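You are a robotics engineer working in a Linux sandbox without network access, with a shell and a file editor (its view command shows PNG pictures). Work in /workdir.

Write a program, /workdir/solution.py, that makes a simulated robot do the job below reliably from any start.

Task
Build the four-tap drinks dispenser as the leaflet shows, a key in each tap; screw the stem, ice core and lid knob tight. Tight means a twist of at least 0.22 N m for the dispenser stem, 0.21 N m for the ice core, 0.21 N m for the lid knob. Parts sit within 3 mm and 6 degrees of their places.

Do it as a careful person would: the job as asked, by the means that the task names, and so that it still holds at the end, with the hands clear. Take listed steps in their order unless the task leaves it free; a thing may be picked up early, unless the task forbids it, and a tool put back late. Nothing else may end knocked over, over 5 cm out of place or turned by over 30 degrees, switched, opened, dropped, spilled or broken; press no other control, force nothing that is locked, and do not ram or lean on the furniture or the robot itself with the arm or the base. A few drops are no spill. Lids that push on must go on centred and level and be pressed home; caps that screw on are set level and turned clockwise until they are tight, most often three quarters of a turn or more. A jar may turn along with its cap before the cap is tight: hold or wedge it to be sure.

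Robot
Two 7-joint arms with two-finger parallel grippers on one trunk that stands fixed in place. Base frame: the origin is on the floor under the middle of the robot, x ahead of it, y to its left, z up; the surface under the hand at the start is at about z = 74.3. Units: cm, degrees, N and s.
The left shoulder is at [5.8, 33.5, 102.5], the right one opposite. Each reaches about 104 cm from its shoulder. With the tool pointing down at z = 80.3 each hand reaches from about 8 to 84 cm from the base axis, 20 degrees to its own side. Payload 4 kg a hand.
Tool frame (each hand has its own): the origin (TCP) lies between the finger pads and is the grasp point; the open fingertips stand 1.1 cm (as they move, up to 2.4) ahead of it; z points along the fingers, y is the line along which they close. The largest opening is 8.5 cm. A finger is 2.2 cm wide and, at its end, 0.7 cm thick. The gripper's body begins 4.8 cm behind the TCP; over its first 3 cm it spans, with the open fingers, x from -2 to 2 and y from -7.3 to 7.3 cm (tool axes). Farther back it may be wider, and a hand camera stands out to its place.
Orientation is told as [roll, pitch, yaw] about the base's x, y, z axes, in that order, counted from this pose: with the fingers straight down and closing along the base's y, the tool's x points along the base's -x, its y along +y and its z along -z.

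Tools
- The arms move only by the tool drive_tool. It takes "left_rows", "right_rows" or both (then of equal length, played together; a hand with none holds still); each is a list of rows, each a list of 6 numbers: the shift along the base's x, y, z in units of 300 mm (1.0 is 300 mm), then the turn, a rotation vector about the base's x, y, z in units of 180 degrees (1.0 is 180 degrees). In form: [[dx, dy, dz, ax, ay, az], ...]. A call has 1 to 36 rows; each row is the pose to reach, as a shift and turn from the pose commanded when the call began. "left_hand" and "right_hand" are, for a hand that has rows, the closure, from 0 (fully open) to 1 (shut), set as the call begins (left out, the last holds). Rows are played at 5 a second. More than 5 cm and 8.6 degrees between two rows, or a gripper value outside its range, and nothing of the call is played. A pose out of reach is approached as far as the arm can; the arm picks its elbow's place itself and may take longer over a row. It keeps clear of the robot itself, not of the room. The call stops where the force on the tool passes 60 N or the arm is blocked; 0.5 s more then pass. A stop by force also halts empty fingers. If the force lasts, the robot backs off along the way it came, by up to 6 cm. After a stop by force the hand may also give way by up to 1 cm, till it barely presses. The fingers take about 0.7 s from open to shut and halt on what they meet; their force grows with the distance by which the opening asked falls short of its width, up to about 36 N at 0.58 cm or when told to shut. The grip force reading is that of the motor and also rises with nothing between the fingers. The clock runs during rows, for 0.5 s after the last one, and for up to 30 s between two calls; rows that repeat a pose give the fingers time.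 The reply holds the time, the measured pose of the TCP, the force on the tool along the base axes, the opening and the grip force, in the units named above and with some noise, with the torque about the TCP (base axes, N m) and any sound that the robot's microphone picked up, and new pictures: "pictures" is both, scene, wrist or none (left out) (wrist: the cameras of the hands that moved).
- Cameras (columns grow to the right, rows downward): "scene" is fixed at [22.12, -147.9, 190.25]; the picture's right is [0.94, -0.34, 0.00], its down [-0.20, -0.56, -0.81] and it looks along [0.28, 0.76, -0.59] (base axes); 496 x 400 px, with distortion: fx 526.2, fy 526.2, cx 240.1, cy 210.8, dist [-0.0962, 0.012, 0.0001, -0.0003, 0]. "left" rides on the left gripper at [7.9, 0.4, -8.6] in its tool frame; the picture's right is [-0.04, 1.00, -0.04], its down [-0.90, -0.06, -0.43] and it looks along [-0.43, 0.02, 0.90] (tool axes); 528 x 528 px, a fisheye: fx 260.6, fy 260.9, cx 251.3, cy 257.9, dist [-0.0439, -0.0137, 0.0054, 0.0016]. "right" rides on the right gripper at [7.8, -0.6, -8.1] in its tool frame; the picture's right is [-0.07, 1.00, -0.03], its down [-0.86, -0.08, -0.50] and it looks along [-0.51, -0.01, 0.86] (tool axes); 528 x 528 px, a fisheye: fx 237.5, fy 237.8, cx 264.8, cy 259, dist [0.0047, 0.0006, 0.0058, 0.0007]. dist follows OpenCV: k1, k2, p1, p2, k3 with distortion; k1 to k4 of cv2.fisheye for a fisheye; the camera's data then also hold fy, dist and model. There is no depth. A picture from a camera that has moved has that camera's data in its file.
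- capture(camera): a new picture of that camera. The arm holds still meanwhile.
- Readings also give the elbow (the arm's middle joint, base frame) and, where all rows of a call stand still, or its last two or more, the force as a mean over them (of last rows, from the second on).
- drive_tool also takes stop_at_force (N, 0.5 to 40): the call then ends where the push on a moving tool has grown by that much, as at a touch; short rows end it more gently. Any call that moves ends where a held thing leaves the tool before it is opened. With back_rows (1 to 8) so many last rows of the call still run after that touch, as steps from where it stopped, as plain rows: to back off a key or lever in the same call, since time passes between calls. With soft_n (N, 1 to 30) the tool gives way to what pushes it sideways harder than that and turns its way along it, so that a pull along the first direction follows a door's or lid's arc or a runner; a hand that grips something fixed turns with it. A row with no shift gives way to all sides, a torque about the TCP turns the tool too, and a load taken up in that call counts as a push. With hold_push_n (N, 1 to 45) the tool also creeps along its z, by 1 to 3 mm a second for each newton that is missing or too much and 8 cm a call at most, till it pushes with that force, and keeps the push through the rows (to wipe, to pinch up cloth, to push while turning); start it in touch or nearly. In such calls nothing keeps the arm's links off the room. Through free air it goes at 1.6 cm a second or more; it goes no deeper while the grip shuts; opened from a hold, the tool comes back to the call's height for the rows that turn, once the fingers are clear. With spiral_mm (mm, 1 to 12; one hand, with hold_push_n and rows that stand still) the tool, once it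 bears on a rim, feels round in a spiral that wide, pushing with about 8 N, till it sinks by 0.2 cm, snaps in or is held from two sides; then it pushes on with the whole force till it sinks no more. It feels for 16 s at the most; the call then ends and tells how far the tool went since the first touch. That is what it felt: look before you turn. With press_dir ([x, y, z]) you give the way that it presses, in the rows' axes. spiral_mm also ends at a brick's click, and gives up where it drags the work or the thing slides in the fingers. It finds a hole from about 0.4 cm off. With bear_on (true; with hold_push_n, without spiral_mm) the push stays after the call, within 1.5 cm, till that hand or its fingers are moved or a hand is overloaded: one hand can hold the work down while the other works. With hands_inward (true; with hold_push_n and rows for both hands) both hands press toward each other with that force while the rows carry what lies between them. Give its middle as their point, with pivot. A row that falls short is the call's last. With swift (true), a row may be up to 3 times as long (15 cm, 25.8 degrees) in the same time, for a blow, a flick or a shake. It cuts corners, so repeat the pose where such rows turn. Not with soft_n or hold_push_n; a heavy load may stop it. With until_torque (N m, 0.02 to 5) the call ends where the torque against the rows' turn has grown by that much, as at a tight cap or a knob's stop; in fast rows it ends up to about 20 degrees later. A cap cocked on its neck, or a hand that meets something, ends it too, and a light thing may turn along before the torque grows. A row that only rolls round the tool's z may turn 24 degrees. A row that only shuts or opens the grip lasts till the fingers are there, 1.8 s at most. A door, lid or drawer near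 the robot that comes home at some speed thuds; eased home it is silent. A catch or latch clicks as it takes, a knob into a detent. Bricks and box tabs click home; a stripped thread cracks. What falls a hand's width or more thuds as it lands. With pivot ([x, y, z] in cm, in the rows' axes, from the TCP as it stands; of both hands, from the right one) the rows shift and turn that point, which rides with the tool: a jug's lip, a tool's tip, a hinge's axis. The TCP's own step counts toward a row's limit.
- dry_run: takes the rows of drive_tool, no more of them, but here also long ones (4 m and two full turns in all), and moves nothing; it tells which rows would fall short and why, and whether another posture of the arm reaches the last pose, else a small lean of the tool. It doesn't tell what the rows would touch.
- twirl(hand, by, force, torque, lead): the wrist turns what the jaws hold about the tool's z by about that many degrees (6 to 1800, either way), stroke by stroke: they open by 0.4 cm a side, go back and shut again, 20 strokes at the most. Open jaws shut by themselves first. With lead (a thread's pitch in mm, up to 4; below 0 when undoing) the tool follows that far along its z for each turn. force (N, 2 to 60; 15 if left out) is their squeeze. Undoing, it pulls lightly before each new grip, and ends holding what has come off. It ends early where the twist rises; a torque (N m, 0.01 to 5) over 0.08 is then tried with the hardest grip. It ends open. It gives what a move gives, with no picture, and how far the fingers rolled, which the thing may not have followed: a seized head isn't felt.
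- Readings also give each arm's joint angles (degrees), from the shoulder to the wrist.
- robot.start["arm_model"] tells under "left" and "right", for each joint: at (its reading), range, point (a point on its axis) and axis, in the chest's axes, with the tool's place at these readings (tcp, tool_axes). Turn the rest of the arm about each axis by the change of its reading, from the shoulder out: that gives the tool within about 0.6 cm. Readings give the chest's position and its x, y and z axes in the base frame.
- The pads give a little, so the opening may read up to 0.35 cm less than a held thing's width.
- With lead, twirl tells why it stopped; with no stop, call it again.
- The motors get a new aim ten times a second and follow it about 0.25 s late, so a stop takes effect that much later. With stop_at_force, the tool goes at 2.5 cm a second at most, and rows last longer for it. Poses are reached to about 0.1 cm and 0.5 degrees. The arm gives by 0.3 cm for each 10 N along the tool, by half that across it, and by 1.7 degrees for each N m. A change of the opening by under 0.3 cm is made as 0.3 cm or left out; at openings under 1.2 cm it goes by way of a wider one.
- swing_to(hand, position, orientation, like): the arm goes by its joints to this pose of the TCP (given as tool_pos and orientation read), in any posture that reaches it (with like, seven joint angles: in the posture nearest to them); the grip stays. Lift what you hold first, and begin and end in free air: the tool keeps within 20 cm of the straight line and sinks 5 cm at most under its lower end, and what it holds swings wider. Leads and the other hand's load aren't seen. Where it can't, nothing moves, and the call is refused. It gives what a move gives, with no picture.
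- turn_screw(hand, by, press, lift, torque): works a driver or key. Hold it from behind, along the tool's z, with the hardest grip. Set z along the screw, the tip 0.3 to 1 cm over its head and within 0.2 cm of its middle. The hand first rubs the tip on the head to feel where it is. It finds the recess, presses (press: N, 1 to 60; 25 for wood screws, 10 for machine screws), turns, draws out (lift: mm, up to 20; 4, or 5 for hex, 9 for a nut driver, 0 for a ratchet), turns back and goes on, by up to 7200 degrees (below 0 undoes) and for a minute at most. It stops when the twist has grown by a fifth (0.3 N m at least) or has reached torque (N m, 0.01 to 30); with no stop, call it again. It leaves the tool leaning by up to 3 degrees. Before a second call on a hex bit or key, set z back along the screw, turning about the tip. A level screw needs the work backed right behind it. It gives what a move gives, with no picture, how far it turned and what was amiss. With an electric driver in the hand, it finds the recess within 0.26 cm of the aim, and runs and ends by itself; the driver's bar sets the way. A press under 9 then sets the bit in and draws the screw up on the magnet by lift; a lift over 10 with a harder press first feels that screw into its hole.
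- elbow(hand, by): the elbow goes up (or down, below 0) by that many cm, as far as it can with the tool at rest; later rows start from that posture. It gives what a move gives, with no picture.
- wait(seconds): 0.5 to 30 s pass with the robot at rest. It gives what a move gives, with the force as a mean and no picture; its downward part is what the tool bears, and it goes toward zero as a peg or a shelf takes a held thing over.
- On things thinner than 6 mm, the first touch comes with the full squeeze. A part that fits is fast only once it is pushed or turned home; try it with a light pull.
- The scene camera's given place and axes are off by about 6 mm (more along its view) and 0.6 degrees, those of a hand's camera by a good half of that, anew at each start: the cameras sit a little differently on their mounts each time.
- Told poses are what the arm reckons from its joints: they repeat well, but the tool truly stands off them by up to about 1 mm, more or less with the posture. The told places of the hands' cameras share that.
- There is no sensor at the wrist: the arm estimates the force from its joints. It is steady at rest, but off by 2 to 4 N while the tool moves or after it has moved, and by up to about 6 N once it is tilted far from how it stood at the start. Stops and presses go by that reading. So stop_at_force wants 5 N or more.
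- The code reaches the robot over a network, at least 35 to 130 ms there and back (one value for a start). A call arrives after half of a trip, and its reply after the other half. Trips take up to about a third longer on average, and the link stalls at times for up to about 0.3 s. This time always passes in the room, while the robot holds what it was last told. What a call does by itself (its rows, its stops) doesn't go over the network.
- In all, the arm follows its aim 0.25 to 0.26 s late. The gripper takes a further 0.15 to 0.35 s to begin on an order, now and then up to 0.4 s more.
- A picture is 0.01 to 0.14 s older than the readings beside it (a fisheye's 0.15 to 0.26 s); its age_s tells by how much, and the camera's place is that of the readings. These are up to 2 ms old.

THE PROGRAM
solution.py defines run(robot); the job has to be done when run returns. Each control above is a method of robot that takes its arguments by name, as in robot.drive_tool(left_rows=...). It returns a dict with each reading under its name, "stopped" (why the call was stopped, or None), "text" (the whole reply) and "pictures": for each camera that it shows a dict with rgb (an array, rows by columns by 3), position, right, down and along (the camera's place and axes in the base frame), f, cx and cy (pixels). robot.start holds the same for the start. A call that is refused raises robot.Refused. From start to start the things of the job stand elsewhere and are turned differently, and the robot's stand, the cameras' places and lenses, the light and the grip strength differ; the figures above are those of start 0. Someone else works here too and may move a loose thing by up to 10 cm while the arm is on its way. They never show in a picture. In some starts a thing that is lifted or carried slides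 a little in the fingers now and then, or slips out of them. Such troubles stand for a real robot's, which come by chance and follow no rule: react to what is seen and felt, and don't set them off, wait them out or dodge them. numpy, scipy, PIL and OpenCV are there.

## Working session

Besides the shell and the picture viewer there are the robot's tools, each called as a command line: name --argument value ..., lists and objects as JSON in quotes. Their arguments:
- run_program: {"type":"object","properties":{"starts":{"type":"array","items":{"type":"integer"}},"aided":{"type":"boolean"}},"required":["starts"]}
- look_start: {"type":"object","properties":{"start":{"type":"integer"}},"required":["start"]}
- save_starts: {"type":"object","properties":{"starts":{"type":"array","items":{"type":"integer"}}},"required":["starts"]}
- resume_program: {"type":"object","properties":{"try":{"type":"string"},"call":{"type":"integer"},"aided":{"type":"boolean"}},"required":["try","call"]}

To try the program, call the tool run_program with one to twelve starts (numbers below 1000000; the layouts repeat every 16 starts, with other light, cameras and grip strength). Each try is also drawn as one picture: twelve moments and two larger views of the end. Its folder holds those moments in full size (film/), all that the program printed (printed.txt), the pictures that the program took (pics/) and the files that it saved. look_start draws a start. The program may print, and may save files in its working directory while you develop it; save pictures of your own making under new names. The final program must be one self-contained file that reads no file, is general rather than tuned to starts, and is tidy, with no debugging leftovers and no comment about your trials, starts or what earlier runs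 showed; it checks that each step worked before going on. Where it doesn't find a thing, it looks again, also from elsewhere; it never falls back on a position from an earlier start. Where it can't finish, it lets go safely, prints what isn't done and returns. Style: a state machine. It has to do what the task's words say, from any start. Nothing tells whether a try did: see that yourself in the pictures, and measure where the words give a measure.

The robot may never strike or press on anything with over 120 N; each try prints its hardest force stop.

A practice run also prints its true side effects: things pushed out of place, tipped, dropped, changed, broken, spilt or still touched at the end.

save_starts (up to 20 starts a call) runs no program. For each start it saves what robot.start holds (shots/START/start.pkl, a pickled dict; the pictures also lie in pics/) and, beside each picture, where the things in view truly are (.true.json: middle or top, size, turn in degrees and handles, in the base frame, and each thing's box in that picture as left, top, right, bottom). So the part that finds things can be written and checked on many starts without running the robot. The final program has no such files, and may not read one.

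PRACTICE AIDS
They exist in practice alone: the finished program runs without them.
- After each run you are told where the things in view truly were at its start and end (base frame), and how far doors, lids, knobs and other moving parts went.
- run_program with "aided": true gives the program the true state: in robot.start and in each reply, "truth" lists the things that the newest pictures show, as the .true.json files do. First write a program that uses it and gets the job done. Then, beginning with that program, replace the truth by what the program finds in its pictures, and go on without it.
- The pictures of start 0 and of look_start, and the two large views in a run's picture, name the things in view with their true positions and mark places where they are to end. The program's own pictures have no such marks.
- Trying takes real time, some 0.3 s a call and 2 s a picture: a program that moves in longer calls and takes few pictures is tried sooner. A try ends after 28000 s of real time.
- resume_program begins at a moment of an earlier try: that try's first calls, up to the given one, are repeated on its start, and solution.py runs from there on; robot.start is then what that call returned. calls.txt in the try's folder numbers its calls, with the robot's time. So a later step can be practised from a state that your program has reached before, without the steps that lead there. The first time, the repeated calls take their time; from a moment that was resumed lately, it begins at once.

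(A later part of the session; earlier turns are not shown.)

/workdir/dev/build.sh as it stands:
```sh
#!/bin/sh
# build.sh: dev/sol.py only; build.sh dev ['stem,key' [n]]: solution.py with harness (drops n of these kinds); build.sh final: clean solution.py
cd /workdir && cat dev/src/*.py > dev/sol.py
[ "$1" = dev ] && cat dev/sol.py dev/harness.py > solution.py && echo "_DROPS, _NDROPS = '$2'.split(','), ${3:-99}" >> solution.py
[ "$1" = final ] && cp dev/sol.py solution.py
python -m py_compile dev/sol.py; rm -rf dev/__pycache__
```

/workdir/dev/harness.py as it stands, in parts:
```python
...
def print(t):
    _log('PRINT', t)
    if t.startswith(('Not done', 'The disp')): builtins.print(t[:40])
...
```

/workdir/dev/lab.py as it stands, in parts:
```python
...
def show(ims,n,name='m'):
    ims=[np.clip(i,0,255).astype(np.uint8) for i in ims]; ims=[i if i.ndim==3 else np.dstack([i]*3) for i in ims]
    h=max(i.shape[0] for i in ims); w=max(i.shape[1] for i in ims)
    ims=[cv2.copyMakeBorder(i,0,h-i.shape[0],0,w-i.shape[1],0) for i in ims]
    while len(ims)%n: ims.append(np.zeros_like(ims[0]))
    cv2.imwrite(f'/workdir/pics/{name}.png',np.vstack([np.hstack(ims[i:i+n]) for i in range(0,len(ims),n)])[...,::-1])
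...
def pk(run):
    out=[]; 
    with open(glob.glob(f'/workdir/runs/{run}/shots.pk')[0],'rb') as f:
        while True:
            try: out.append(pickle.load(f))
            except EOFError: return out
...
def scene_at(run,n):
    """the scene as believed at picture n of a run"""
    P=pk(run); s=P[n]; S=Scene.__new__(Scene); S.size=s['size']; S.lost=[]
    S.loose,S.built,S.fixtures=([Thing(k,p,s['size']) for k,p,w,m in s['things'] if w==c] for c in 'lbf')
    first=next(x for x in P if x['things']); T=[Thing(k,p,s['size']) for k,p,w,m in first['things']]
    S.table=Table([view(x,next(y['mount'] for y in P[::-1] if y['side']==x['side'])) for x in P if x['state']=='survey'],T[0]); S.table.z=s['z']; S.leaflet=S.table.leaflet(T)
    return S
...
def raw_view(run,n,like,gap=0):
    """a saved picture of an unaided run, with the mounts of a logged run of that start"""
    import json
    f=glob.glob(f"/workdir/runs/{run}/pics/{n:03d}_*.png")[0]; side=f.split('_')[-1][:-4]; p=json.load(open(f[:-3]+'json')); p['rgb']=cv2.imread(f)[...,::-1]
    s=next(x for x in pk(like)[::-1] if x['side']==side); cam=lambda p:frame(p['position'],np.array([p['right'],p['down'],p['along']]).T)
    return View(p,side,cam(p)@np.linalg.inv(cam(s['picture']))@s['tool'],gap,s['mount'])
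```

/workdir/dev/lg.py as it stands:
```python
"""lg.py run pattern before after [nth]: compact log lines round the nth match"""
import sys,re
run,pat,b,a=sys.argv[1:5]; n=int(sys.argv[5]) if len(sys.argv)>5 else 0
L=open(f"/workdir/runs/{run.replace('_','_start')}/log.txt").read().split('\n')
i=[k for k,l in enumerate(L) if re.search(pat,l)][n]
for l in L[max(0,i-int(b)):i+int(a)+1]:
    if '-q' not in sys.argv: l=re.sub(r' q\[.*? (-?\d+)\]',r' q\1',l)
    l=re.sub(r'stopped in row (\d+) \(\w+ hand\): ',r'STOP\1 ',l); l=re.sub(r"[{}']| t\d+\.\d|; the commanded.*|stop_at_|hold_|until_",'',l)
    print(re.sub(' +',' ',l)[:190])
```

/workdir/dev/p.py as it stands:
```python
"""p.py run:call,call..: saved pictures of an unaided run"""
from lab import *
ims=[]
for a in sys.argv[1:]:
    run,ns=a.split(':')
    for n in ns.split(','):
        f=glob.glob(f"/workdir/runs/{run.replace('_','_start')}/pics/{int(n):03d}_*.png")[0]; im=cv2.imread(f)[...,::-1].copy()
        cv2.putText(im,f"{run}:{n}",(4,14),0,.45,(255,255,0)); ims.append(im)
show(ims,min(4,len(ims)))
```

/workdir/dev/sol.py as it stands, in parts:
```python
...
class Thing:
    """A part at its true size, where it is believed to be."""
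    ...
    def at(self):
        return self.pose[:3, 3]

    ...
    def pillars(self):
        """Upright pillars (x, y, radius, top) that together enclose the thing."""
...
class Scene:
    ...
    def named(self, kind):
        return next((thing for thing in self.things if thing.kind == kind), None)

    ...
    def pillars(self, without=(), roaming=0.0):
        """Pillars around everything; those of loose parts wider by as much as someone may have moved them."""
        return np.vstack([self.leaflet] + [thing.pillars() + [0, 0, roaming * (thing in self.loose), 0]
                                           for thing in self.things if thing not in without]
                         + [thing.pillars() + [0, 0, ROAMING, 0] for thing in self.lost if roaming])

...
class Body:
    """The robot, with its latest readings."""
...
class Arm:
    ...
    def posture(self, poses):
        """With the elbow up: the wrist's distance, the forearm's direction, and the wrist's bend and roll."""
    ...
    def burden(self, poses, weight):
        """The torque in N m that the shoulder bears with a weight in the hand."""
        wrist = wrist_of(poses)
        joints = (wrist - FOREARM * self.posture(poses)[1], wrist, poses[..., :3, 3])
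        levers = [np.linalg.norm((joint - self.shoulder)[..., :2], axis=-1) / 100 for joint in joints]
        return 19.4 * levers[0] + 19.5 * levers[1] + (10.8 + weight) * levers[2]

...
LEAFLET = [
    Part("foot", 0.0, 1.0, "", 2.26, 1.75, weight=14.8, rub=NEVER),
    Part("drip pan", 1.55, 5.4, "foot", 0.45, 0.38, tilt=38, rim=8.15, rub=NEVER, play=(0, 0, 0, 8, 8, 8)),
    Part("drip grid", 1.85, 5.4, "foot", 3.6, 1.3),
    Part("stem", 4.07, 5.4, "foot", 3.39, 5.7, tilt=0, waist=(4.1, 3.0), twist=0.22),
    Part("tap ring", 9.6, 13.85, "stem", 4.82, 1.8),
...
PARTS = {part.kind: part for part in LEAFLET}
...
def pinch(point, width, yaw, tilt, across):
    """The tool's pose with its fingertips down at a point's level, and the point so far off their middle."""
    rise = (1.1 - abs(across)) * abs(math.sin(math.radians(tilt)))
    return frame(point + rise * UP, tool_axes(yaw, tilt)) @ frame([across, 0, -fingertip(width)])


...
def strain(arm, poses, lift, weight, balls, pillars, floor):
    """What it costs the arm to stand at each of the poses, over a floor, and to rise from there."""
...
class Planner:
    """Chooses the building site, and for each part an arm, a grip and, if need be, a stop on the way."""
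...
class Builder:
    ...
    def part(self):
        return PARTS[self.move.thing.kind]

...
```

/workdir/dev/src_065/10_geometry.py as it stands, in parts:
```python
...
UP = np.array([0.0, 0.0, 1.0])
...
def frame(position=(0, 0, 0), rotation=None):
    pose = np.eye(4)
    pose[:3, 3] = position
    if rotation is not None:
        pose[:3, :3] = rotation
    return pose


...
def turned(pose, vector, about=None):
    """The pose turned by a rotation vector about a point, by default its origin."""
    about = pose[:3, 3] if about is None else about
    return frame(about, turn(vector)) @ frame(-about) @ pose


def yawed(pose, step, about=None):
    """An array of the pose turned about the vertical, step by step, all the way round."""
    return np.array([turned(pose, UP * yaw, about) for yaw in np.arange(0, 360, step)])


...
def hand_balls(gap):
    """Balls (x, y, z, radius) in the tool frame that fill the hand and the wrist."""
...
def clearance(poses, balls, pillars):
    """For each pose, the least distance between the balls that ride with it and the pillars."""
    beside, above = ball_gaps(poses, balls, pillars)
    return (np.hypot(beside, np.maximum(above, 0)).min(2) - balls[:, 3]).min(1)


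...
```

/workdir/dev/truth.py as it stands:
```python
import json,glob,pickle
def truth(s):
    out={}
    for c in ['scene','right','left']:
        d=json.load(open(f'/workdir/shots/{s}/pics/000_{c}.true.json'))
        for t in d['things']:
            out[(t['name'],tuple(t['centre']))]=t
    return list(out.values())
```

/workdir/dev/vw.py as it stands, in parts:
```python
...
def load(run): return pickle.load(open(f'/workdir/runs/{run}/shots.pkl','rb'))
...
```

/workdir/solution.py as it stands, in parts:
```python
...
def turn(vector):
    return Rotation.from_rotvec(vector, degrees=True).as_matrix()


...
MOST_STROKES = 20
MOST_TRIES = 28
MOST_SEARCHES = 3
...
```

```bash
cd /workdir/dev; ls ../runs/065_start105/pics/*.png | sed 's/.*\///; s/_.*//' | tail -100 | tr '\n' ' '; echo; tail -130 ../runs/065_start105/calls.txt | sed 's/ s drive_tool//' | cut -c1-50| tr '\n' ';'
```

```text
232 233 234 282 285 286 287 288 303 304 306 307 308 309 310 311 315 316 317 321 322 325 327 328 332 333 336 337 338 342 343 347 348 349 353 354 357 358 359 364 365 368 369 370 374 375 378 380 381 385 386 389 390 391 395 396 400 401 402 406 407 410 411 414 415 416 417 421 422 423 427 428 431 432 433 437 438 442 443 444 448 450 453 454 455 460 465 470 476 481 486 491 496 500 501 504 505 506 511 516 
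321 971.6;322 973.0;323 985.0;324 986.6;325 988.9;326 991.4;327 992.8;328 995.5;329 997.2;330 1000.6;331 1002.4;332 1003.9;333 1016.0;334 1017.5;335 1020.0;336 1022.4;337 1023.9;338 1026.5;339 1028.0;340 1031.4;341 1033.4;342 1034.9;343 1046.4;344 1048.0;345 1050.2;346 1052.6;347 1054.0;348 1056.7;349 1058.4;350 1061.9;351 1063.7;352 1065.1;353 1077.9;354 1079.4;355 1081.9;356 1084.5;357 1085.9;358 1087.9;359 1088.9;360 1094.0;361 1097.1;362 1100.0;363 1121.4;364 1123.0;365 1125.5;366 1127.9;367 1129.3;368 1132.0;369 1133.7;370 1137.0;371 1138.8;372 1140.2;373 1152.9;374 1154.5;375 1156.8;376 1159.2;377 1160.6;378 1163.3;379 1165.0;380 1168.4;381 1170.2;382 1171.6;383 1181.3;384 1182.8;385 1185.0;386 1187.5;387 1188.9;388 1195.0;389 1196.7;390 1199.9;391 1202.1;392 1203.5;393 1207.5;394 1211.1;395 1212.6;396 1214.9;397 1217.3;398 1218.7;399 1223.0;400 1225.2;401 1226.3;402 1227.4;403 1229.9;404 1232.2;405 1233.0;406 1234.1;407 1236.6;408 1238.7;409 1239.7;410 1240.9;411 1243.4;412 1245.6;413 1246.4;414 1247.5;415 1250.2;416 1252.5;417 1253.6;418 1254.7;419 1257.2;420 1259.4;421 1260.5;422 1261.7;423 1264.2;424 1266.4;425 1267.4;426 1268.5;427 1271.0;428 1273.2;429 1274.3;430 1275.4;431 1279.5;432 1281.3;433 1284.9;434 1286.7;435 1288.1;436 1289.4;437 1290.9;438 1293.1;439 1295.6;440 1297.1;441 1301.4;442 1303.6;443 1304.6;444 1305.8;445 1309.9;446 1311.3;447 1314.9;448 1316.7;449 1318.1;450 1321.4;
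```

```bash
cd /workdir/dev; python p.py 065_105:285,286,287,288,303,304,306,307,308,309,310,311
```

```text
(no output)
```

View /workdir/pics/m.png

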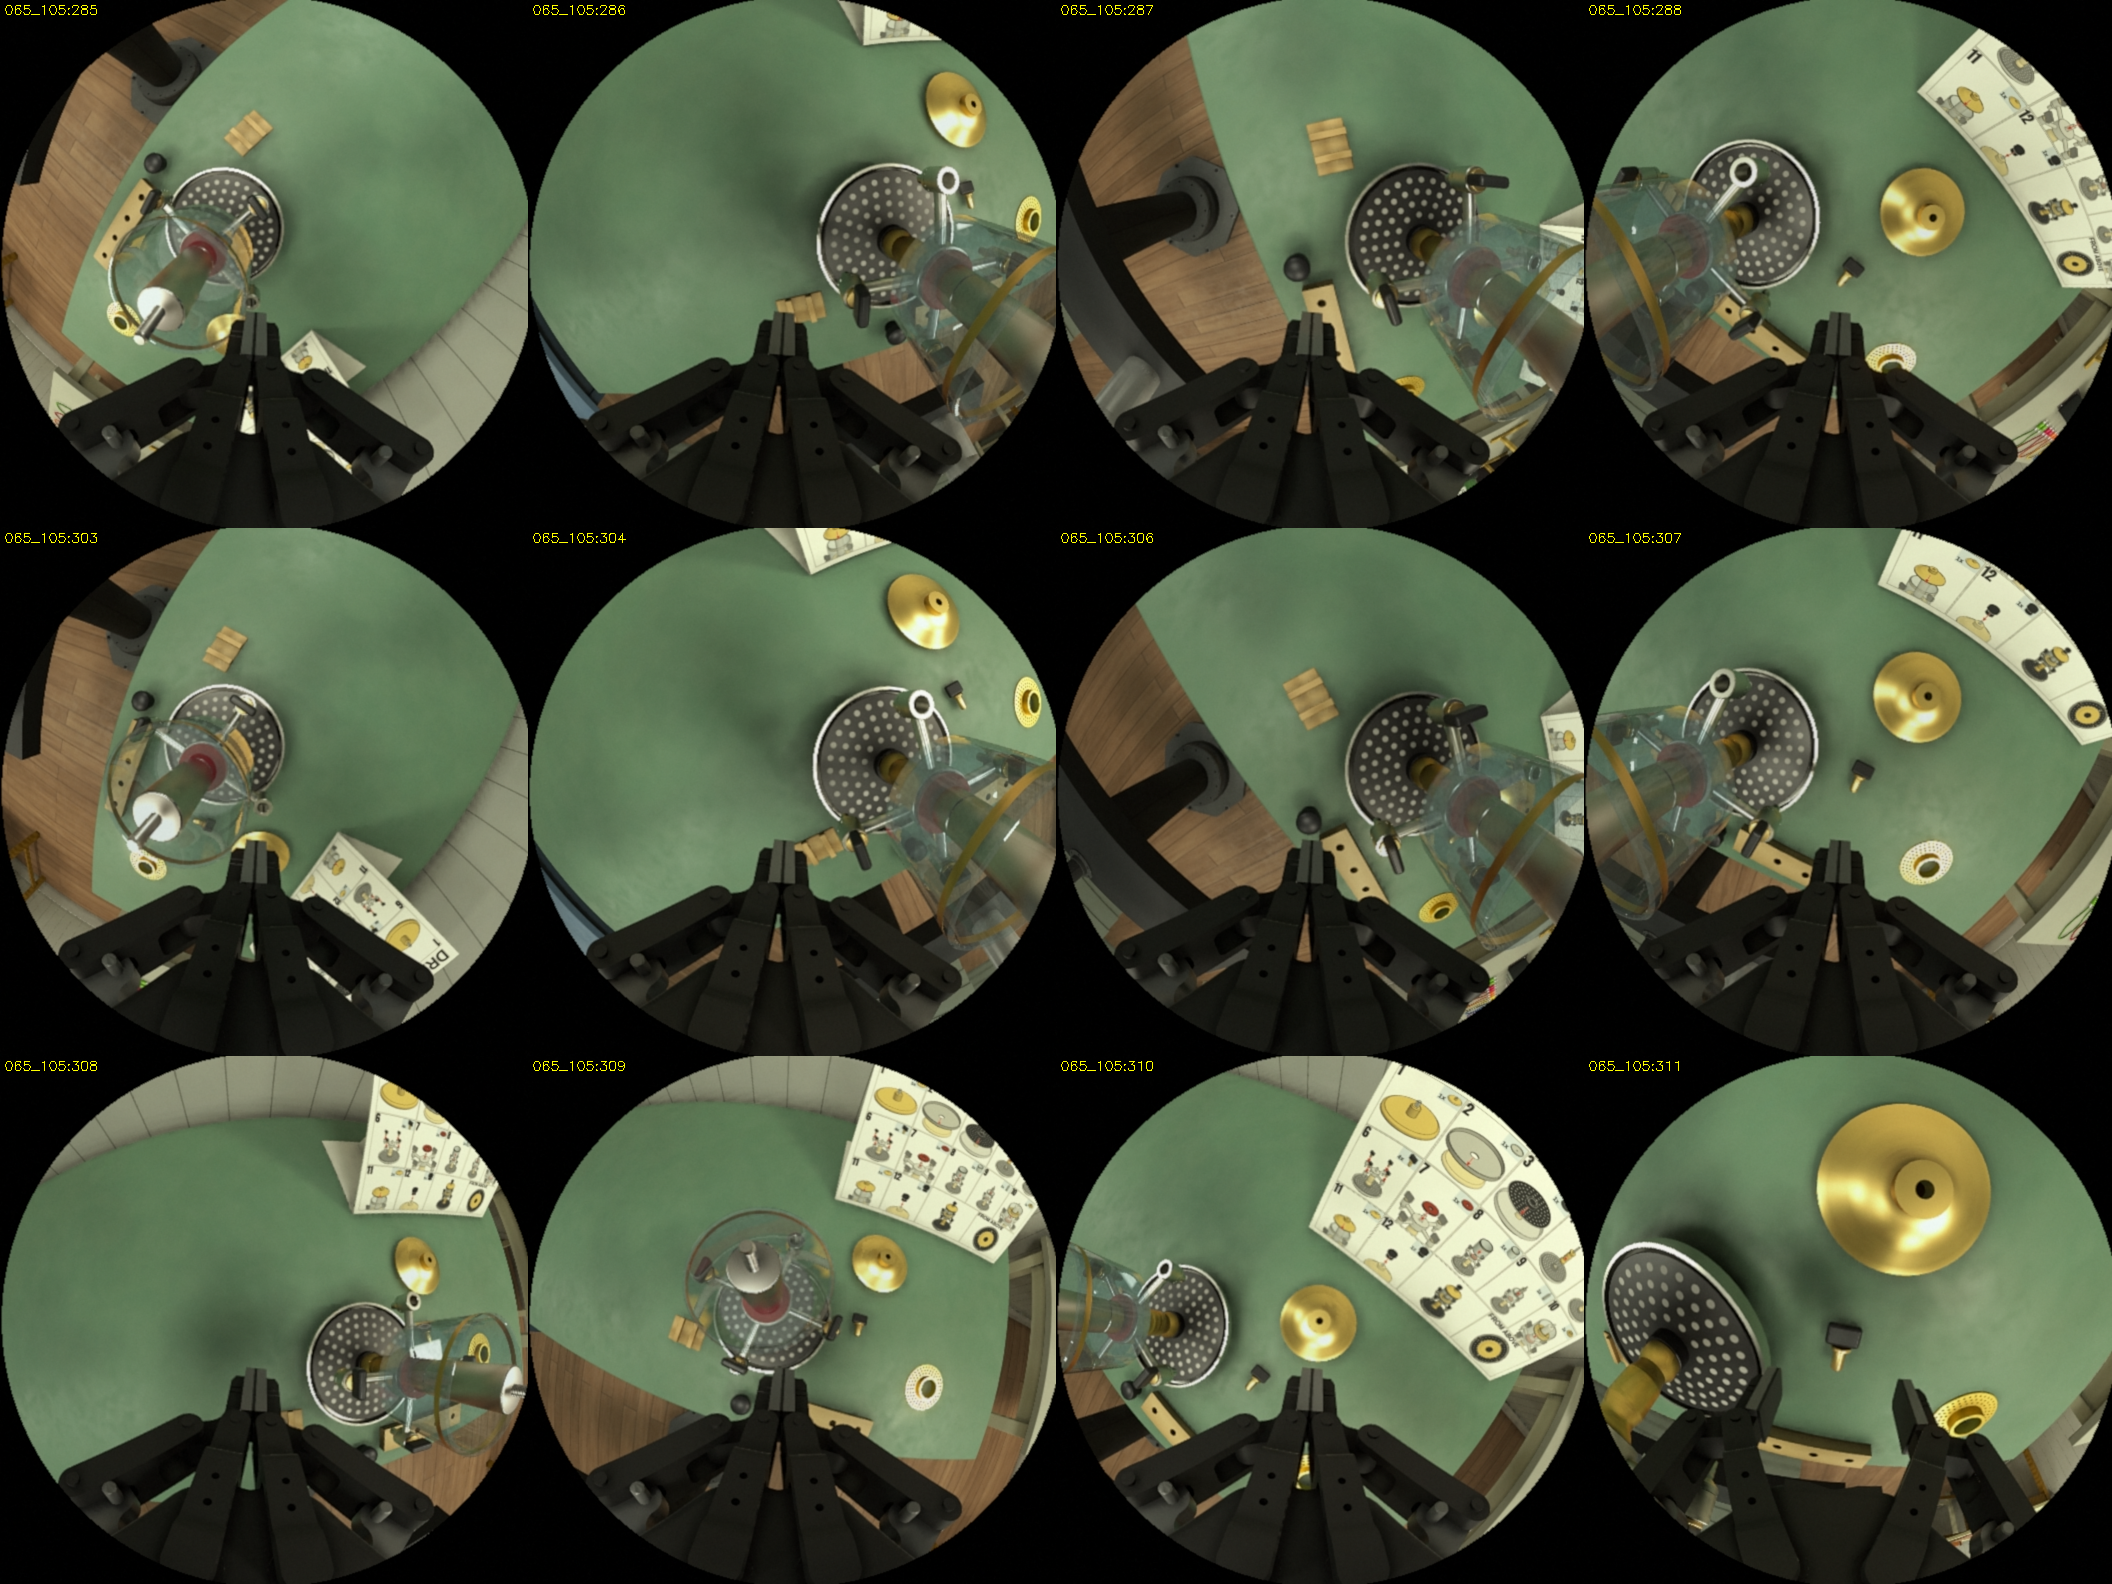

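```bash
cd /workdir/dev; python - <<'E'
from lab import *
ims=[]
for n in (315,317,321,327,332,336,338,342,347,349,353,357,359,364,368,370,374,380,385,389,391,395,400,402):
    f=glob.glob(f"/workdir/runs/065_start105/pics/{n:03d}_*.png")[0]; im=cv2.resize(cv2.imread(f)[...,::-1].copy(),(330,330),interpolation=cv2.INTER_AREA)
    cv2.putText(im,f"{n}",(4,14),0,.45,(255,255,0)); ims.append(im)
show(ims,6)
import json
for f in sorted(glob.glob("/workdir/runs/065_start105/pics/*.json")):
    n=int(os.path.basename(f)[:3])
    if n in (315,317,325,327,328,336,338,347,349,357,359,368,370,378,380,389,391,400,402,410,414,417,421,423,431,433,442,444,448,453,455,460,465,470):
        j=json.load(open(f)); print(n,os.path.basename(f)[4],np.round(j['position'],0),np.round(j['along'],1))
E
```

```text
315 r [ 76. -44.  84.] [-0.5  0.  -0.9]
317 r [ 69. -40.  87.] [-0.2 -0.5 -0.9]
325 r [ 67. -43.  87.] [-0.  -0.1 -1. ]
327 r [ 67. -43.  91.] [-0.  -0.1 -1. ]
328 r [ 63. -40.  90.] [-0.  -0.1 -1. ]
336 r [ 63. -40.  87.] [-0.  -0.1 -1. ]
338 r [ 67. -43.  90.] [-0.  -0.1 -1. ]
347 r [ 67. -43.  87.] [-0.  -0.1 -1. ]
349 r [ 63. -40.  90.] [-0.  -0.1 -1. ]
357 r [ 63. -40.  87.] [-0.  -0.1 -1. ]
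359 r [ 67. -43.  90.] [-0.  -0.1 -1. ]
368 r [ 67. -43.  87.] [-0.  -0.1 -1. ]
370 r [ 63. -40.  90.] [-0.  -0.1 -1. ]
378 r [ 63. -40.  87.] [-0.  -0.1 -1. ]
380 r [ 63. -40.  91.] [-0.  -0.1 -1. ]
389 r [ 67. -43.  87.] [-0.  -0.1 -1. ]
391 r [ 63. -40.  90.] [-0.  -0.1 -1. ]
400 r [ 63. -40.  87.] [-0.  -0.1 -1. ]
402 r [ 67. -43.  90.] [-0.  -0.1 -1. ]
410 r [ 67. -43.  87.] [-0.  -0.1 -1. ]
414 r [ 71. -34. 112.] [ 0.  -0.1 -1. ]
417 r [ 67. -41.  92.] [ 0.  -0.1 -1. ]
421 r [ 67. -41.  87.] [ 0.  -0.1 -1. ]
423 r [ 63. -42.  90.] [-0.  -0.1 -1. ]
431 r [ 63. -42.  87.] [ 0.  -0.1 -1. ]
433 r [ 66. -47.  90.] [-0.  -0.1 -1. ]
442 r [ 58. -62.  78.] [ 0.4  0.8 -0.5]
444 r [ 64. -50.  91.] [ 0.4 -0.5 -0.7]
448 r [ 64. -50.  92.] [ 0.4 -0.5 -0.7]
453 r [ 74. -61.  87.] [-0.3  0.2 -0.9]
455 r [ 73. -31. 116.] [-0.3  0.  -0.9]
460 r [ 73. -31. 116.] [-0.3  0.  -0.9]
465 r [ 73. -31. 115.] [-0.3  0.1 -0.9]
470 r [ 73. -31. 115.] [-0.3  0.1 -0.9]
```

View /workdir/pics/m.png

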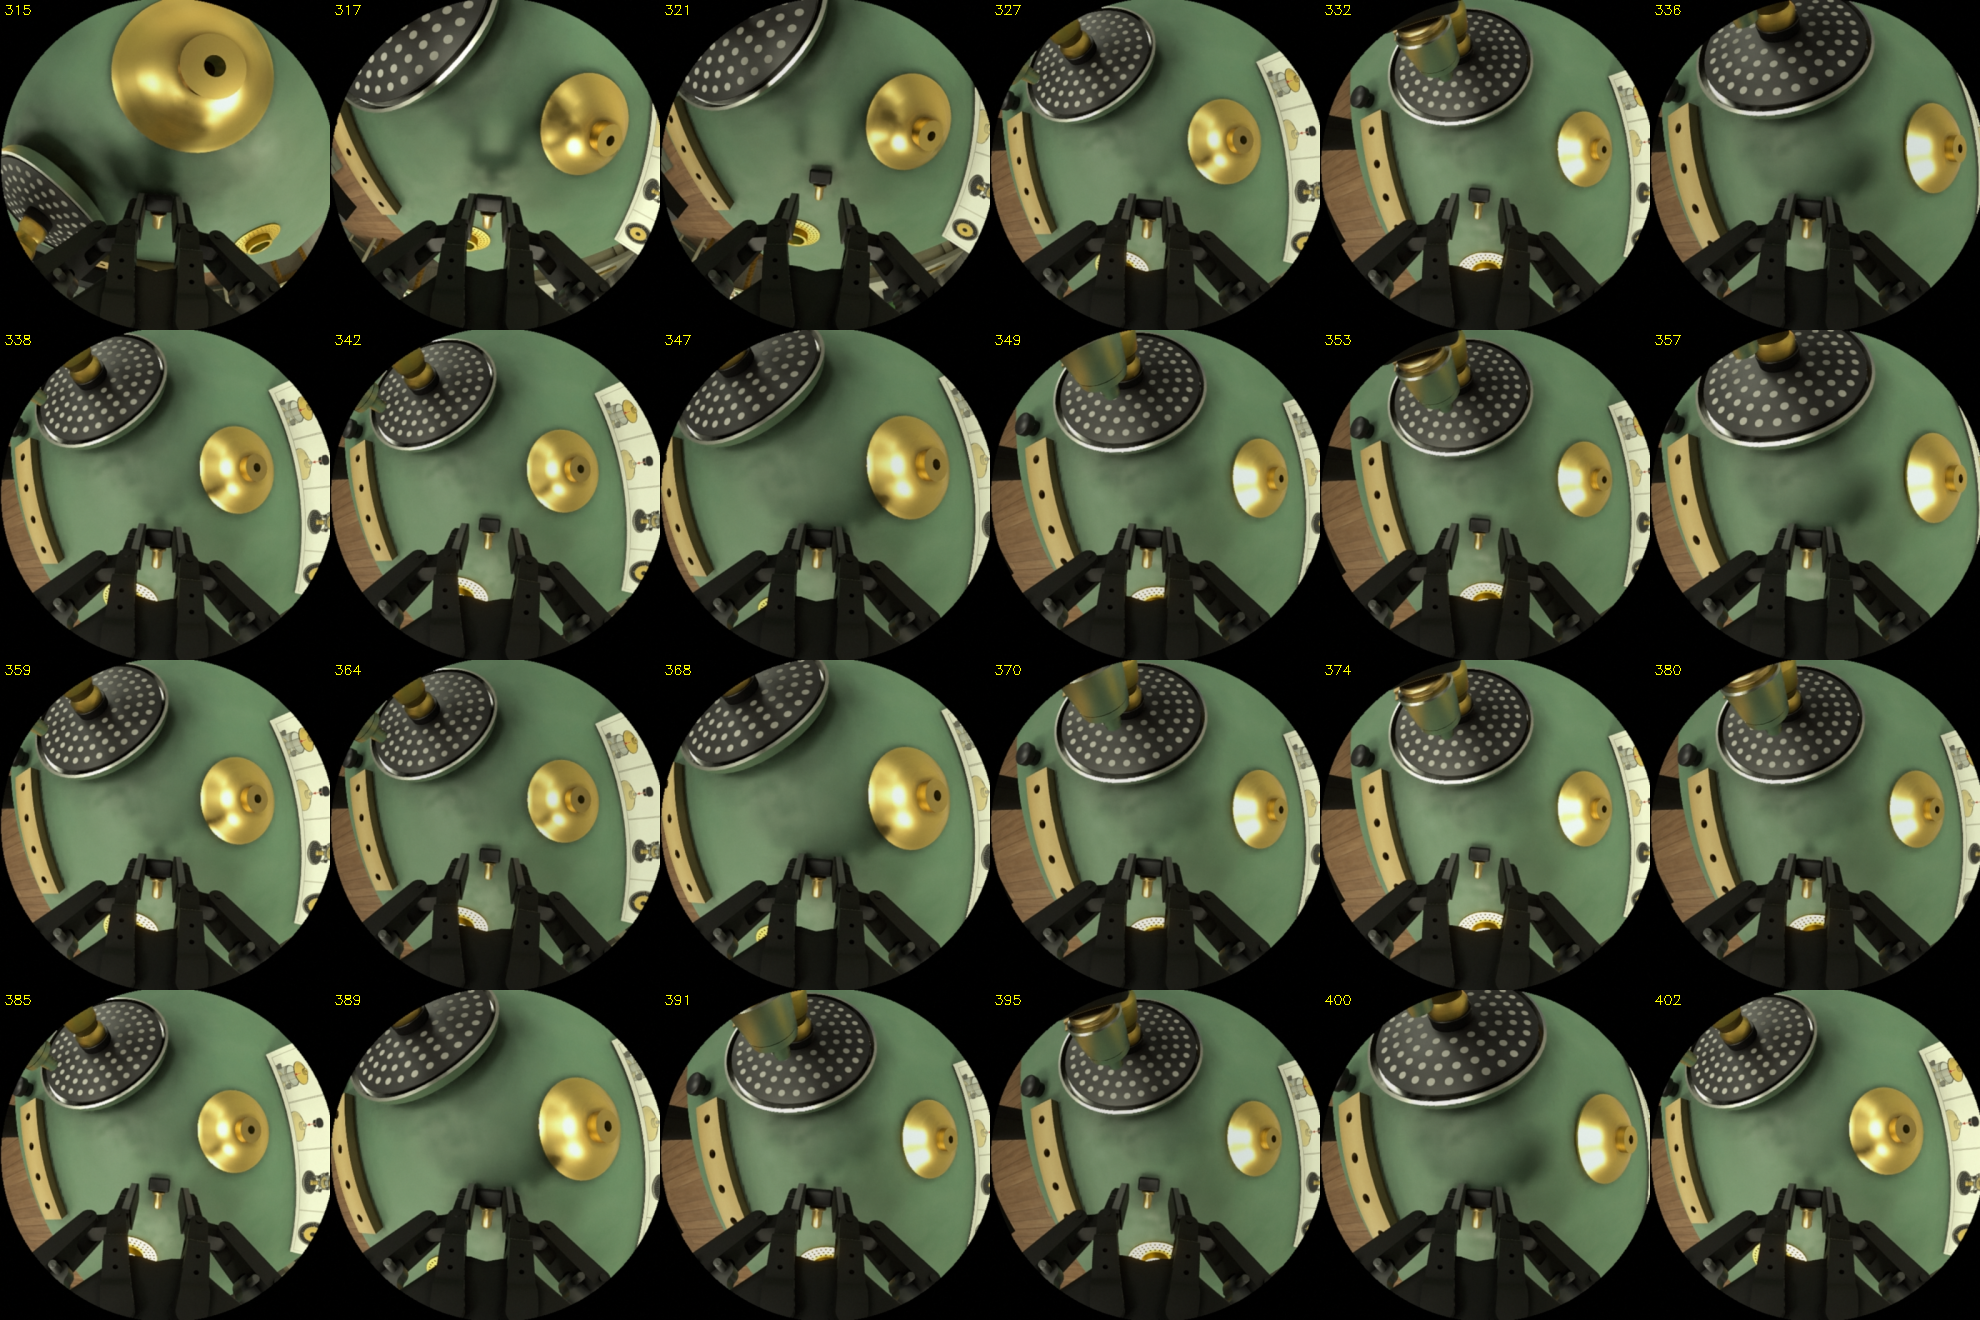

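```bash
cd /workdir/dev; ./build.sh dev
```

```text
(no output)
```

run_program --starts '[105]' --aided true

```text
start 105: the program ran to its end; ended at 952 s after 314 calls; force stops 0; side effects: none; picture: runs/066_start105/film.png
truly, at the start (base frame, cm): dispenser foot middle [74.4, -22.0, 77.3], turned -91.0 degrees; drip pan middle [82.2, 2.7, 75.2], turned -69.0 degrees; drip grid middle [71.3, -60.8, 75.6], turned -101.0 degrees; tap ring middle [67.9, 13.9, 76.3], turned -52.0 degrees; tap key middle [51.1, -31.7, 76.7], turned 82.0 degrees; tap key middle [50.2, -36.1, 76.7], turned 3.0 degrees; tap key middle [49.2, -40.5, 76.7], turned -153.0 degrees; tap key middle [48.3, -44.8, 76.7], turned 175.0 degrees; rubber seal middle [60.2, -15.6, 75.8], turned 65.0 degrees; glass globe middle [84.9, 23.0, 78.7], turned -84.0 degrees; strainer ring middle [55.7, -57.4, 75.2], turned -145.0 degrees; dispenser lid middle [68.8, -40.9, 76.4], turned -108.0 degrees; dispenser stem middle [65.3, -1.1, 80.4], turned -108.0 degrees; ice core middle [55.1, -48.7, 80.6], turned -94.0 degrees; lid knob middle [50.7, -26.0, 76.0], turned -57.0 degrees; key block middle [49.7, -38.3, 75.3], turned -102.0 degrees
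truly, at the end (base frame, cm): drip pan middle [65.0, -29.0, 76.8], turned -98.0 degrees; drip grid middle [65.0, -29.1, 77.5], turned -75.0 degrees; tap ring middle [65.0, -29.1, 86.3], turned -100.0 degrees; tap key middle [71.9, -30.3, 88.3], turned 79.0 degrees; tap key middle [63.8, -36.1, 88.3], turned -11.0 degrees; tap key middle [58.0, -27.9, 88.3], turned -99.0 degrees; tap key middle [66.2, -22.2, 88.3], turned 173.0 degrees; rubber seal middle [65.0, -29.0, 88.4], turned 56.0 degrees; glass globe middle [65.0, -29.1, 92.9], turned -123.0 degrees; strainer ring middle [64.9, -29.0, 90.0], turned -127.0 degrees; dispenser lid middle [65.1, -29.0, 98.4], turned -100.0 degrees; dispenser stem middle [65.0, -29.1, 84.7], turned 101.0 degrees; ice core middle [65.0, -29.1, 95.3], turned 115.0 degrees; lid knob middle [65.0, -29.1, 101.9], turned 41.0 degrees; key block middle [49.7, -38.3, 75.3], turned -102.0 degrees
The dispenser is built.
```

```bash
cd /workdir/dev; grep KEYS ../runs/066_start105/log.txt | head -2; cat > t_far.py <<'E'
from lab import *
import lab, sol
P=pk('066_start105'); n=[i for i,s in enumerate(P) if s['state']=='inspect'][0]
S=scene_at('066_start105',n); print(n,P[n]['call'])
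ring=S.named('tap ring'); ch=turned(frame(),-6*UP,ring.at)
for t in S.built:
    if t.kind in('key','tap ring'): t.pose=ch@t.pose
pickle.dump(S,open('s105.pkl','wb'))
k=max([t for t in S.built if t.kind=='key'],key=lambda t:t.at[0]); S.built.remove(k); print(k.at,S.size,S.table.z)
arms=Body(FakeRobot).arms; Pl=Planner(S,arms); Pl.site=S.built[0].at
key=Thing('key',frame([67,-55,S.table.z]),S.size); S.loose.append(key)
goals=Pl.goals('key'); part=PARTS['key']
under=[o for o in S.built if LEAFLET.index(PARTS[o.kind])<=LEAFLET.index(part)]
beside=S.pillars([key,*under]); arm=arms[1]
for tilt in (-45,-30,-20,-10,-5,0,5,10,20,30,45):
  for yaw,w in ((90,2.44),(0,.75)):
   for across in (0.55,1.0) if yaw else (0,):
    width=w*S.size; g=yawed(pinch(S.size*part.tips*UP,width,yaw,tilt,across),180,np.zeros(3))[0]
    for G in goals@g:
        balls=hand_balls(round(width+.8,1)); room=clearance(G[None],balls,beside)[0]
        if room>-.3: print(tilt,yaw,across,'z',G[:3,2].round(2),'room %.2f'%room,'reach',[round(float(arm.posture(frame(r*UP)@G)[0]),1) for r in (0,5,13)],'bend %.0f roll %.0f'%arm.posture(G)[2:],'burden %.1f'%arm.burden(G,3),'cost %.0f'%strain(arm,G[None],5,3,balls,beside,S.table.z)[0])
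E
python t_far.py; grep -n "def hand_balls" -A28 src/10_geometry.py
```

```text
 KEYS v[90, 91, 92, 93] ring 1.3 -7:-0.5/1 83:0.6/3 173:0.1/1 -97:-0.7/-1
 KEYS v[109, 110, 111, 112] ring 0.4 -10:14.0/1 80:-0.3/3 170:0.7/1 -100:0.2/-1
90 241
[ 72.02 -30.41  86.34] 1.038300193801819 74.39492003188829
-30 90 0.55 z [-0.49  0.07 -0.87] room 0.07 reach [84.6, 85.7, 87.9] bend 130 roll -21 burden 35.8 cost 2068
-30 90 1.0 z [-0.49  0.07 -0.87] room -0.23 reach [84.9, 85.9, 88.1] bend 129 roll -21 burden 36.0 cost 2070
-20 90 0.55 z [-0.34  0.05 -0.94] room 2.03 reach [80.1, 81.3, 83.9] bend 122 roll -22 burden 33.8 cost 2039
-20 90 1.0 z [-0.34  0.05 -0.94] room 1.63 reach [80.4, 81.6, 84.1] bend 122 roll -22 burden 34.0 cost 2040
-10 90 0.55 z [-0.17  0.03 -0.98] room 1.93 reach [75.1, 76.5, 79.3] bend 114 roll -22 burden 31.6 cost 2018
-10 90 1.0 z [-0.17  0.03 -0.98] room 2.09 reach [75.4, 76.8, 79.7] bend 114 roll -22 burden 31.9 cost 2019
-5 90 0.55 z [-0.09  0.01 -1.  ] room 1.55 reach [72.4, 73.9, 76.9] bend 99 roll -23 burden 30.3 cost 2009
-5 90 1.0 z [-0.09  0.01 -1.  ] room 1.78 reach [72.8, 74.3, 77.3] bend 101 roll -23 burden 30.6 cost 2010
0 90 0.55 z [ 0.  0. -1.] room 0.63 reach [69.7, 71.3, 74.4] bend 85 roll -23 burden 29.2 cost 5
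0 90 1.0 z [ 0.  0. -1.] room 0.95 reach [70.1, 71.7, 74.8] bend 86 roll -23 burden 29.4 cost 4
5 90 0.55 z [ 0.09 -0.01 -1.  ] room -0.25 reach [67.0, 68.6, 71.8] bend 74 roll -24 burden 28.2 cost 1008
5 90 1.0 z [ 0.09 -0.01 -1.  ] room -0.01 reach [67.4, 69.0, 72.2] bend 74 roll -24 burden 28.4 cost 1006
20 90 0.55 z [-0.34  0.05 -0.94] room 1.05 reach [79.2, 80.4, 83.1] bend 123 roll 158 burden 33.3 cost 2047
20 90 1.0 z [-0.34  0.05 -0.94] room 0.65 reach [78.7, 80.0, 82.7] bend 123 roll 158 burden 33.0 cost 2046
30 90 0.55 z [-0.49  0.07 -0.87] room 1.20 reach [83.8, 84.9, 87.2] bend 130 roll 159 burden 35.3 cost 2075
30 90 1.0 z [-0.49  0.07 -0.87] room 0.83 reach [83.4, 84.5, 86.8] bend 130 roll 159 burden 35.1 cost 2073
45 90 0.55 z [-0.7   0.11 -0.71] room 0.99 reach [89.9, 90.6, 92.3] bend 141 roll 160 burden 38.0 cost 3128
45 90 1.0 z [-0.7   0.11 -0.71] room 1.13 reach [89.6, 90.3, 92.0] bend 141 roll 160 burden 37.9 cost 3126
135:def hand_balls(gap):
136-    """Balls (x, y, z, radius) in the tool frame that fill the hand and the wrist."""
137-    half, tip = gap / 2, fingertip(gap)
138-    finger = [(x, half + 0.37, tip - z, 0.42) for x in (-0.75, 0, 0.75) for z in np.linspace(0.35, 3.5, 6)]
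139-    finger += [(0, half + 0.7, tip - z, 0.7) for z in (1.4, 2.3, 3.2)]
140-    for (y0, z0), (y1, z1), xs in (((half + 0.8, tip - 4.5), (1.3, -7.7), (-1.25, 0, 1.25)),
141-                                   ((half + 2.2, tip - 4.8), (6.0, tip - 9.0), (-0.7, 0.7))):
142-        finger += [(x, y0 + (y1 - y0) * t, z0 + (z1 - z0) * t, 0.8) for x in xs for t in np.linspace(0, 1, 5)]
143-    finger += [(0, 0.9, -6.8, 2.1), (0, 3.2, -8.3, 2.0), (6.8, 3.0, -15.3, 2.2)]
144-    body = [(0, 0, -10.0, 3.2), (-4.2, 0, -10.0, 2.4), (6.8, 0, -15.3, 2.2), (8.2, 0, -9.9, 2.3)]
145-    body += [(0, 0, -z, 4.2) for z in (12.5, 16, 20, 24)] + [(0, 0, -28, 5.0), (0, 0, -WRIST_BACK, 6.0)]
146-    return np.array(finger + [(x, -y, z, r) for x, y, z, r in finger] + body)
147-
148-
149-# ---------------------------------------------------------------- clearances
150-
151-def room_at(points, pillars):
152-    """The level distance from points to the nearest of the pillars (x, y, radius, top)."""
153-    room = np.full(points.shape[:-1], np.inf)
154-    for x, y, radius, _ in pillars:
155-        room = np.minimum(room, np.hypot(points[..., 0] - x, points[..., 1] - y) - radius)
156-    return room
157-
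158-
159-def ball_gaps(poses, balls, pillars):
160-    """For each pose, ball and nearby pillar: how far beside it, and how far above it, the ball's middle is."""
161-    middles = (np.einsum("nij,bj->nbi", poses[:, :3, :3], balls[:, :3]) + poses[:, None, :3, 3]).astype(np.float32)
162-    beside = cKDTree(middles[:, ::3, :2].reshape(-1, 2)).query(pillars[:, :2])[0] - pillars[:, 2]
163-    x, y, radius, top = pillars[beside <= max(beside.min(), 0) + 18].T.astype(np.float32)
```

```bash
cd /workdir/dev; python - <<'E'
from lab import *
S=pickle.load(open('s105.pkl','rb'))
k=max([t for t in S.built if t.kind=='key'],key=lambda t:t.at[0]); S.built.remove(k)
S.loose.append(Thing('key',frame([67.7,-55,S.table.z],turn(45*UP)),S.size)); pickle.dump(S,open('s105b.pkl','wb'))
E
SHAKEN=1 UNTIL=12 SCENE=s105b.pkl python resume.py 066_105 90; sed -i 's/^MOST_TRIES = 28/MOST_TRIES = 4/' ../solution.py
```

```text
resume from call 241 inspect None
241 671.6 s drive_tool
   c241 t671.6 r 7  [70.23 -27.25 100.87] [-0.1 0.1 -62.9] F
```

resume_program --try "065_start105" --call 392 --aided true

```text
start 105: the program ran to its end; ended at 1247 s after 18 calls; force stops 0; side effects: none; picture: runs/067_start105/film.png
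truly, at the start (base frame, cm): dispenser foot middle [74.4, -22.0, 77.3], turned -91.0 degrees; drip pan middle [82.2, 2.7, 75.2], turned -69.0 degrees; drip grid middle [71.3, -60.8, 75.6], turned -101.0 degrees; tap ring middle [67.9, 13.9, 76.3], turned -52.0 degrees; tap key middle [51.1, -31.7, 76.7], turned 82.0 degrees; tap key middle [50.2, -36.1, 76.7], turned 3.0 degrees; tap key middle [49.2, -40.5, 76.7], turned -153.0 degrees; tap key middle [48.3, -44.8, 76.7], turned 175.0 degrees; rubber seal middle [60.2, -15.6, 75.8], turned 65.0 degrees; glass globe middle [84.9, 23.0, 78.7], turned -84.0 degrees; strainer ring middle [55.7, -57.4, 75.2], turned -145.0 degrees; dispenser lid middle [68.8, -40.9, 76.4], turned -108.0 degrees; dispenser stem middle [65.3, -1.1, 80.4], turned -108.0 degrees; ice core middle [55.1, -48.7, 80.6], turned -94.0 degrees; lid knob middle [50.7, -26.0, 76.0], turned -57.0 degrees; key block middle [49.7, -38.3, 75.3], turned -102.0 degrees
truly, at the end (base frame, cm): dispenser foot middle [64.9, -29.0, 77.3], turned -76.0 degrees; drip pan middle [64.9, -28.9, 76.8], turned -99.0 degrees; drip grid middle [65.0, -29.0, 77.5], turned -75.0 degrees; tap ring middle [65.0, -29.0, 86.3], turned -106.0 degrees; tap key middle [67.5, -55.2, 76.3], turned 45.0 degrees; tap key middle [63.0, -35.7, 88.3], turned -16.0 degrees; tap key middle [58.2, -27.0, 88.3], turned -107.0 degrees; tap key middle [67.0, -22.2, 88.3], turned 164.0 degrees; rubber seal middle [65.0, -28.9, 88.4], turned 48.0 degrees; glass globe middle [65.0, -28.9, 92.9], turned -132.0 degrees; strainer ring middle [55.7, -57.4, 75.2], turned -145.0 degrees; dispenser lid middle [76.5, -46.0, 76.4], turned -113.0 degrees; dispenser stem middle [64.9, -29.0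, 84.7], turned 101.0 degrees; ice core middle [64.9, -29.0, 95.3], turned 115.0 degrees; lid knob middle [50.7, -26.0, 76.0], turned -57.0 degrees; key block middle [49.7, -38.3, 75.3], turned -102.0 degrees
Not done: key, strainer, lid, knob
```

```bash
cd /workdir/dev; python lg.py 067_105 'PLAN key' 0 30 0 -q
```

```text
PLAN key right [ 67.7 -55. 74.39] -> seat [ 72.08 -30.34 86.34] tilt 0 cost 45.1
 c2 r 15 [68.1 -55.36 83.0] [0.2 -0.1 135.0] F[1.1 0.2 0.1] T[-0.01 0.11 -0.09] g6.57/0.1 q[-15 60 13 49 -12 72 -20] 
 fit v[0] key m0.60 d[-0.14 0.05 0. ] err[-0.04 0.15 -0.06] tilt 0
 c3 r 4 [67.97 -55.34 83.06] [0.2 -0.1 135.0] F[0.8 0.1 -0.1] T[-0.13 -0.05 -0.09] g4.35/0.0 q[-15 59 13 50 -12 72 -20] 
 c4 r 3 force: 12 [67.9 -55.34 79.02] [-0.2 -0.2 135.3] F[0.0 -1.5 0.2] T[0.27 -0.11 0.0] g4.35/0.0 q[-15 62 13 52 -12 67 -18] 
 c5 r 6 [67.91 -55.34 79.01] [-0.2 -0.1 135.3] F[0.0 -1.6 0.4] T[0.28 -0.12 0.02] g2.55/38.6 q[-15 62 13 52 -12 67 -18] 
 c6 r 4 [67.96 -55.35 82.49] [-0.2 0.0 135.4] F[-0.1 -0.8 -0.7] T[0.18 -0.19 -0.17] g2.55/39.1 q[-15 59 13 51 -12 71 -19] 
 hold v2 key m0.59 err[-0.1 0.14 -0.08] tilt 0
 c7 r 18 [65.15 -28.9 107.34] [-0.1 0.0 171.3] F[-0.2 -0.3 0.5] T[-0.07 -0.28 0.14] g2.55/39.1 q[6 42 6 40 -4 98 -11] 
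 hold v3 key m0.33 err[-0.17 0.1 -0.13] tilt 0
 fit v[3] tap ring m0.16 d[-0.5 -0.19 0. ] err[-0.45 -0.46 -0.07] tilt 0
 fit v[3] tap ring m0.34 d[-0. 0.35 -0. ] err[-0.12 -0.09 -0.07] tilt 0
 fit v[3] tap ring m0.18 d[0.22 0.52 0. ] err[ 7.46 -6.96 -0.07] tilt 0
 fit v[3] tap ring m0.17 d[ 0.03 -0.14 -0. ] err[ 9.51 -5.7 -0.07] tilt 0
 fit v[3] tap ring m0.22 d[-0.2 0. 0. ] err[-8.96 -7.16 -0.07] tilt 0
!! aim key: Setback(the tap ring is not where it was)
PRINT key, aim: the tap ring is not where it was
 c8 r 2 [65.13 -28.9 108.27] [-0.1 -0.1 171.3] F[-1.0 0.3 -1.0] T[-0.08 -0.16 -0.01] g2.55/38.9 q[6 42 6 37 -4 100 -11] 
 RECOVER -> AIM cpu 0
 c9 r 5 [65.08 -28.96 107.29] [-0.1 0.0 171.3] F[-0.3 0.6 1.5] T[-0.22 -0.21 -0.07] g2.55/38.7 q[6 42 6 40 -4 98 -11] 
 hold v4 key m0.38 err[-0.14 0.04 -0.08] tilt 0
 fit v[4] tap ring m0.17 d[-0.19 -0.31 0. ] err[-0.14 -0.58 -0.07] tilt 0
 fit v[4] tap ring m0.18 d[-0.19 -0. 0. ] err[ 7.37 -7.48 -0.07] tilt 0
 fit v[4] tap ring m0.33 d[ 0.04 0.35 -0. ] err[-0.08 -0.09 -0.07] tilt 0
 fit v[4] tap ring m0.18 d[-0.35 -0.31 0. ] err[ 9.45 -5.87 -0.07] tilt 0
 fit v[4] tap ring m0.15 d[ 0.2 0.01 -0. ] err[-4.72 0.53 -0.07] tilt 0
!! aim key: Setback(the tap ring is not where it was)
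PRINT key, aim: the tap ring is not where it was
 c10 r 2 [65.08 -28.98 108.31] [-0.1 -0.1 171.3] F[0.3 0.0 -0.9] T[0.0 0.14 -0.07] g2.55/38.8 q[6 42 6 38 -4 100 -11] 
 RECOVER -> AIM cpu 0
 c11 r 5 [65.07 -28.95 107.29] [-0.3 0.0 171.7] F[0.2 -1.0 0.9] T[0.2 -0.17 -0.14] g2.55/38.5 q[6 42 6 40 -4 98 -10] 
```

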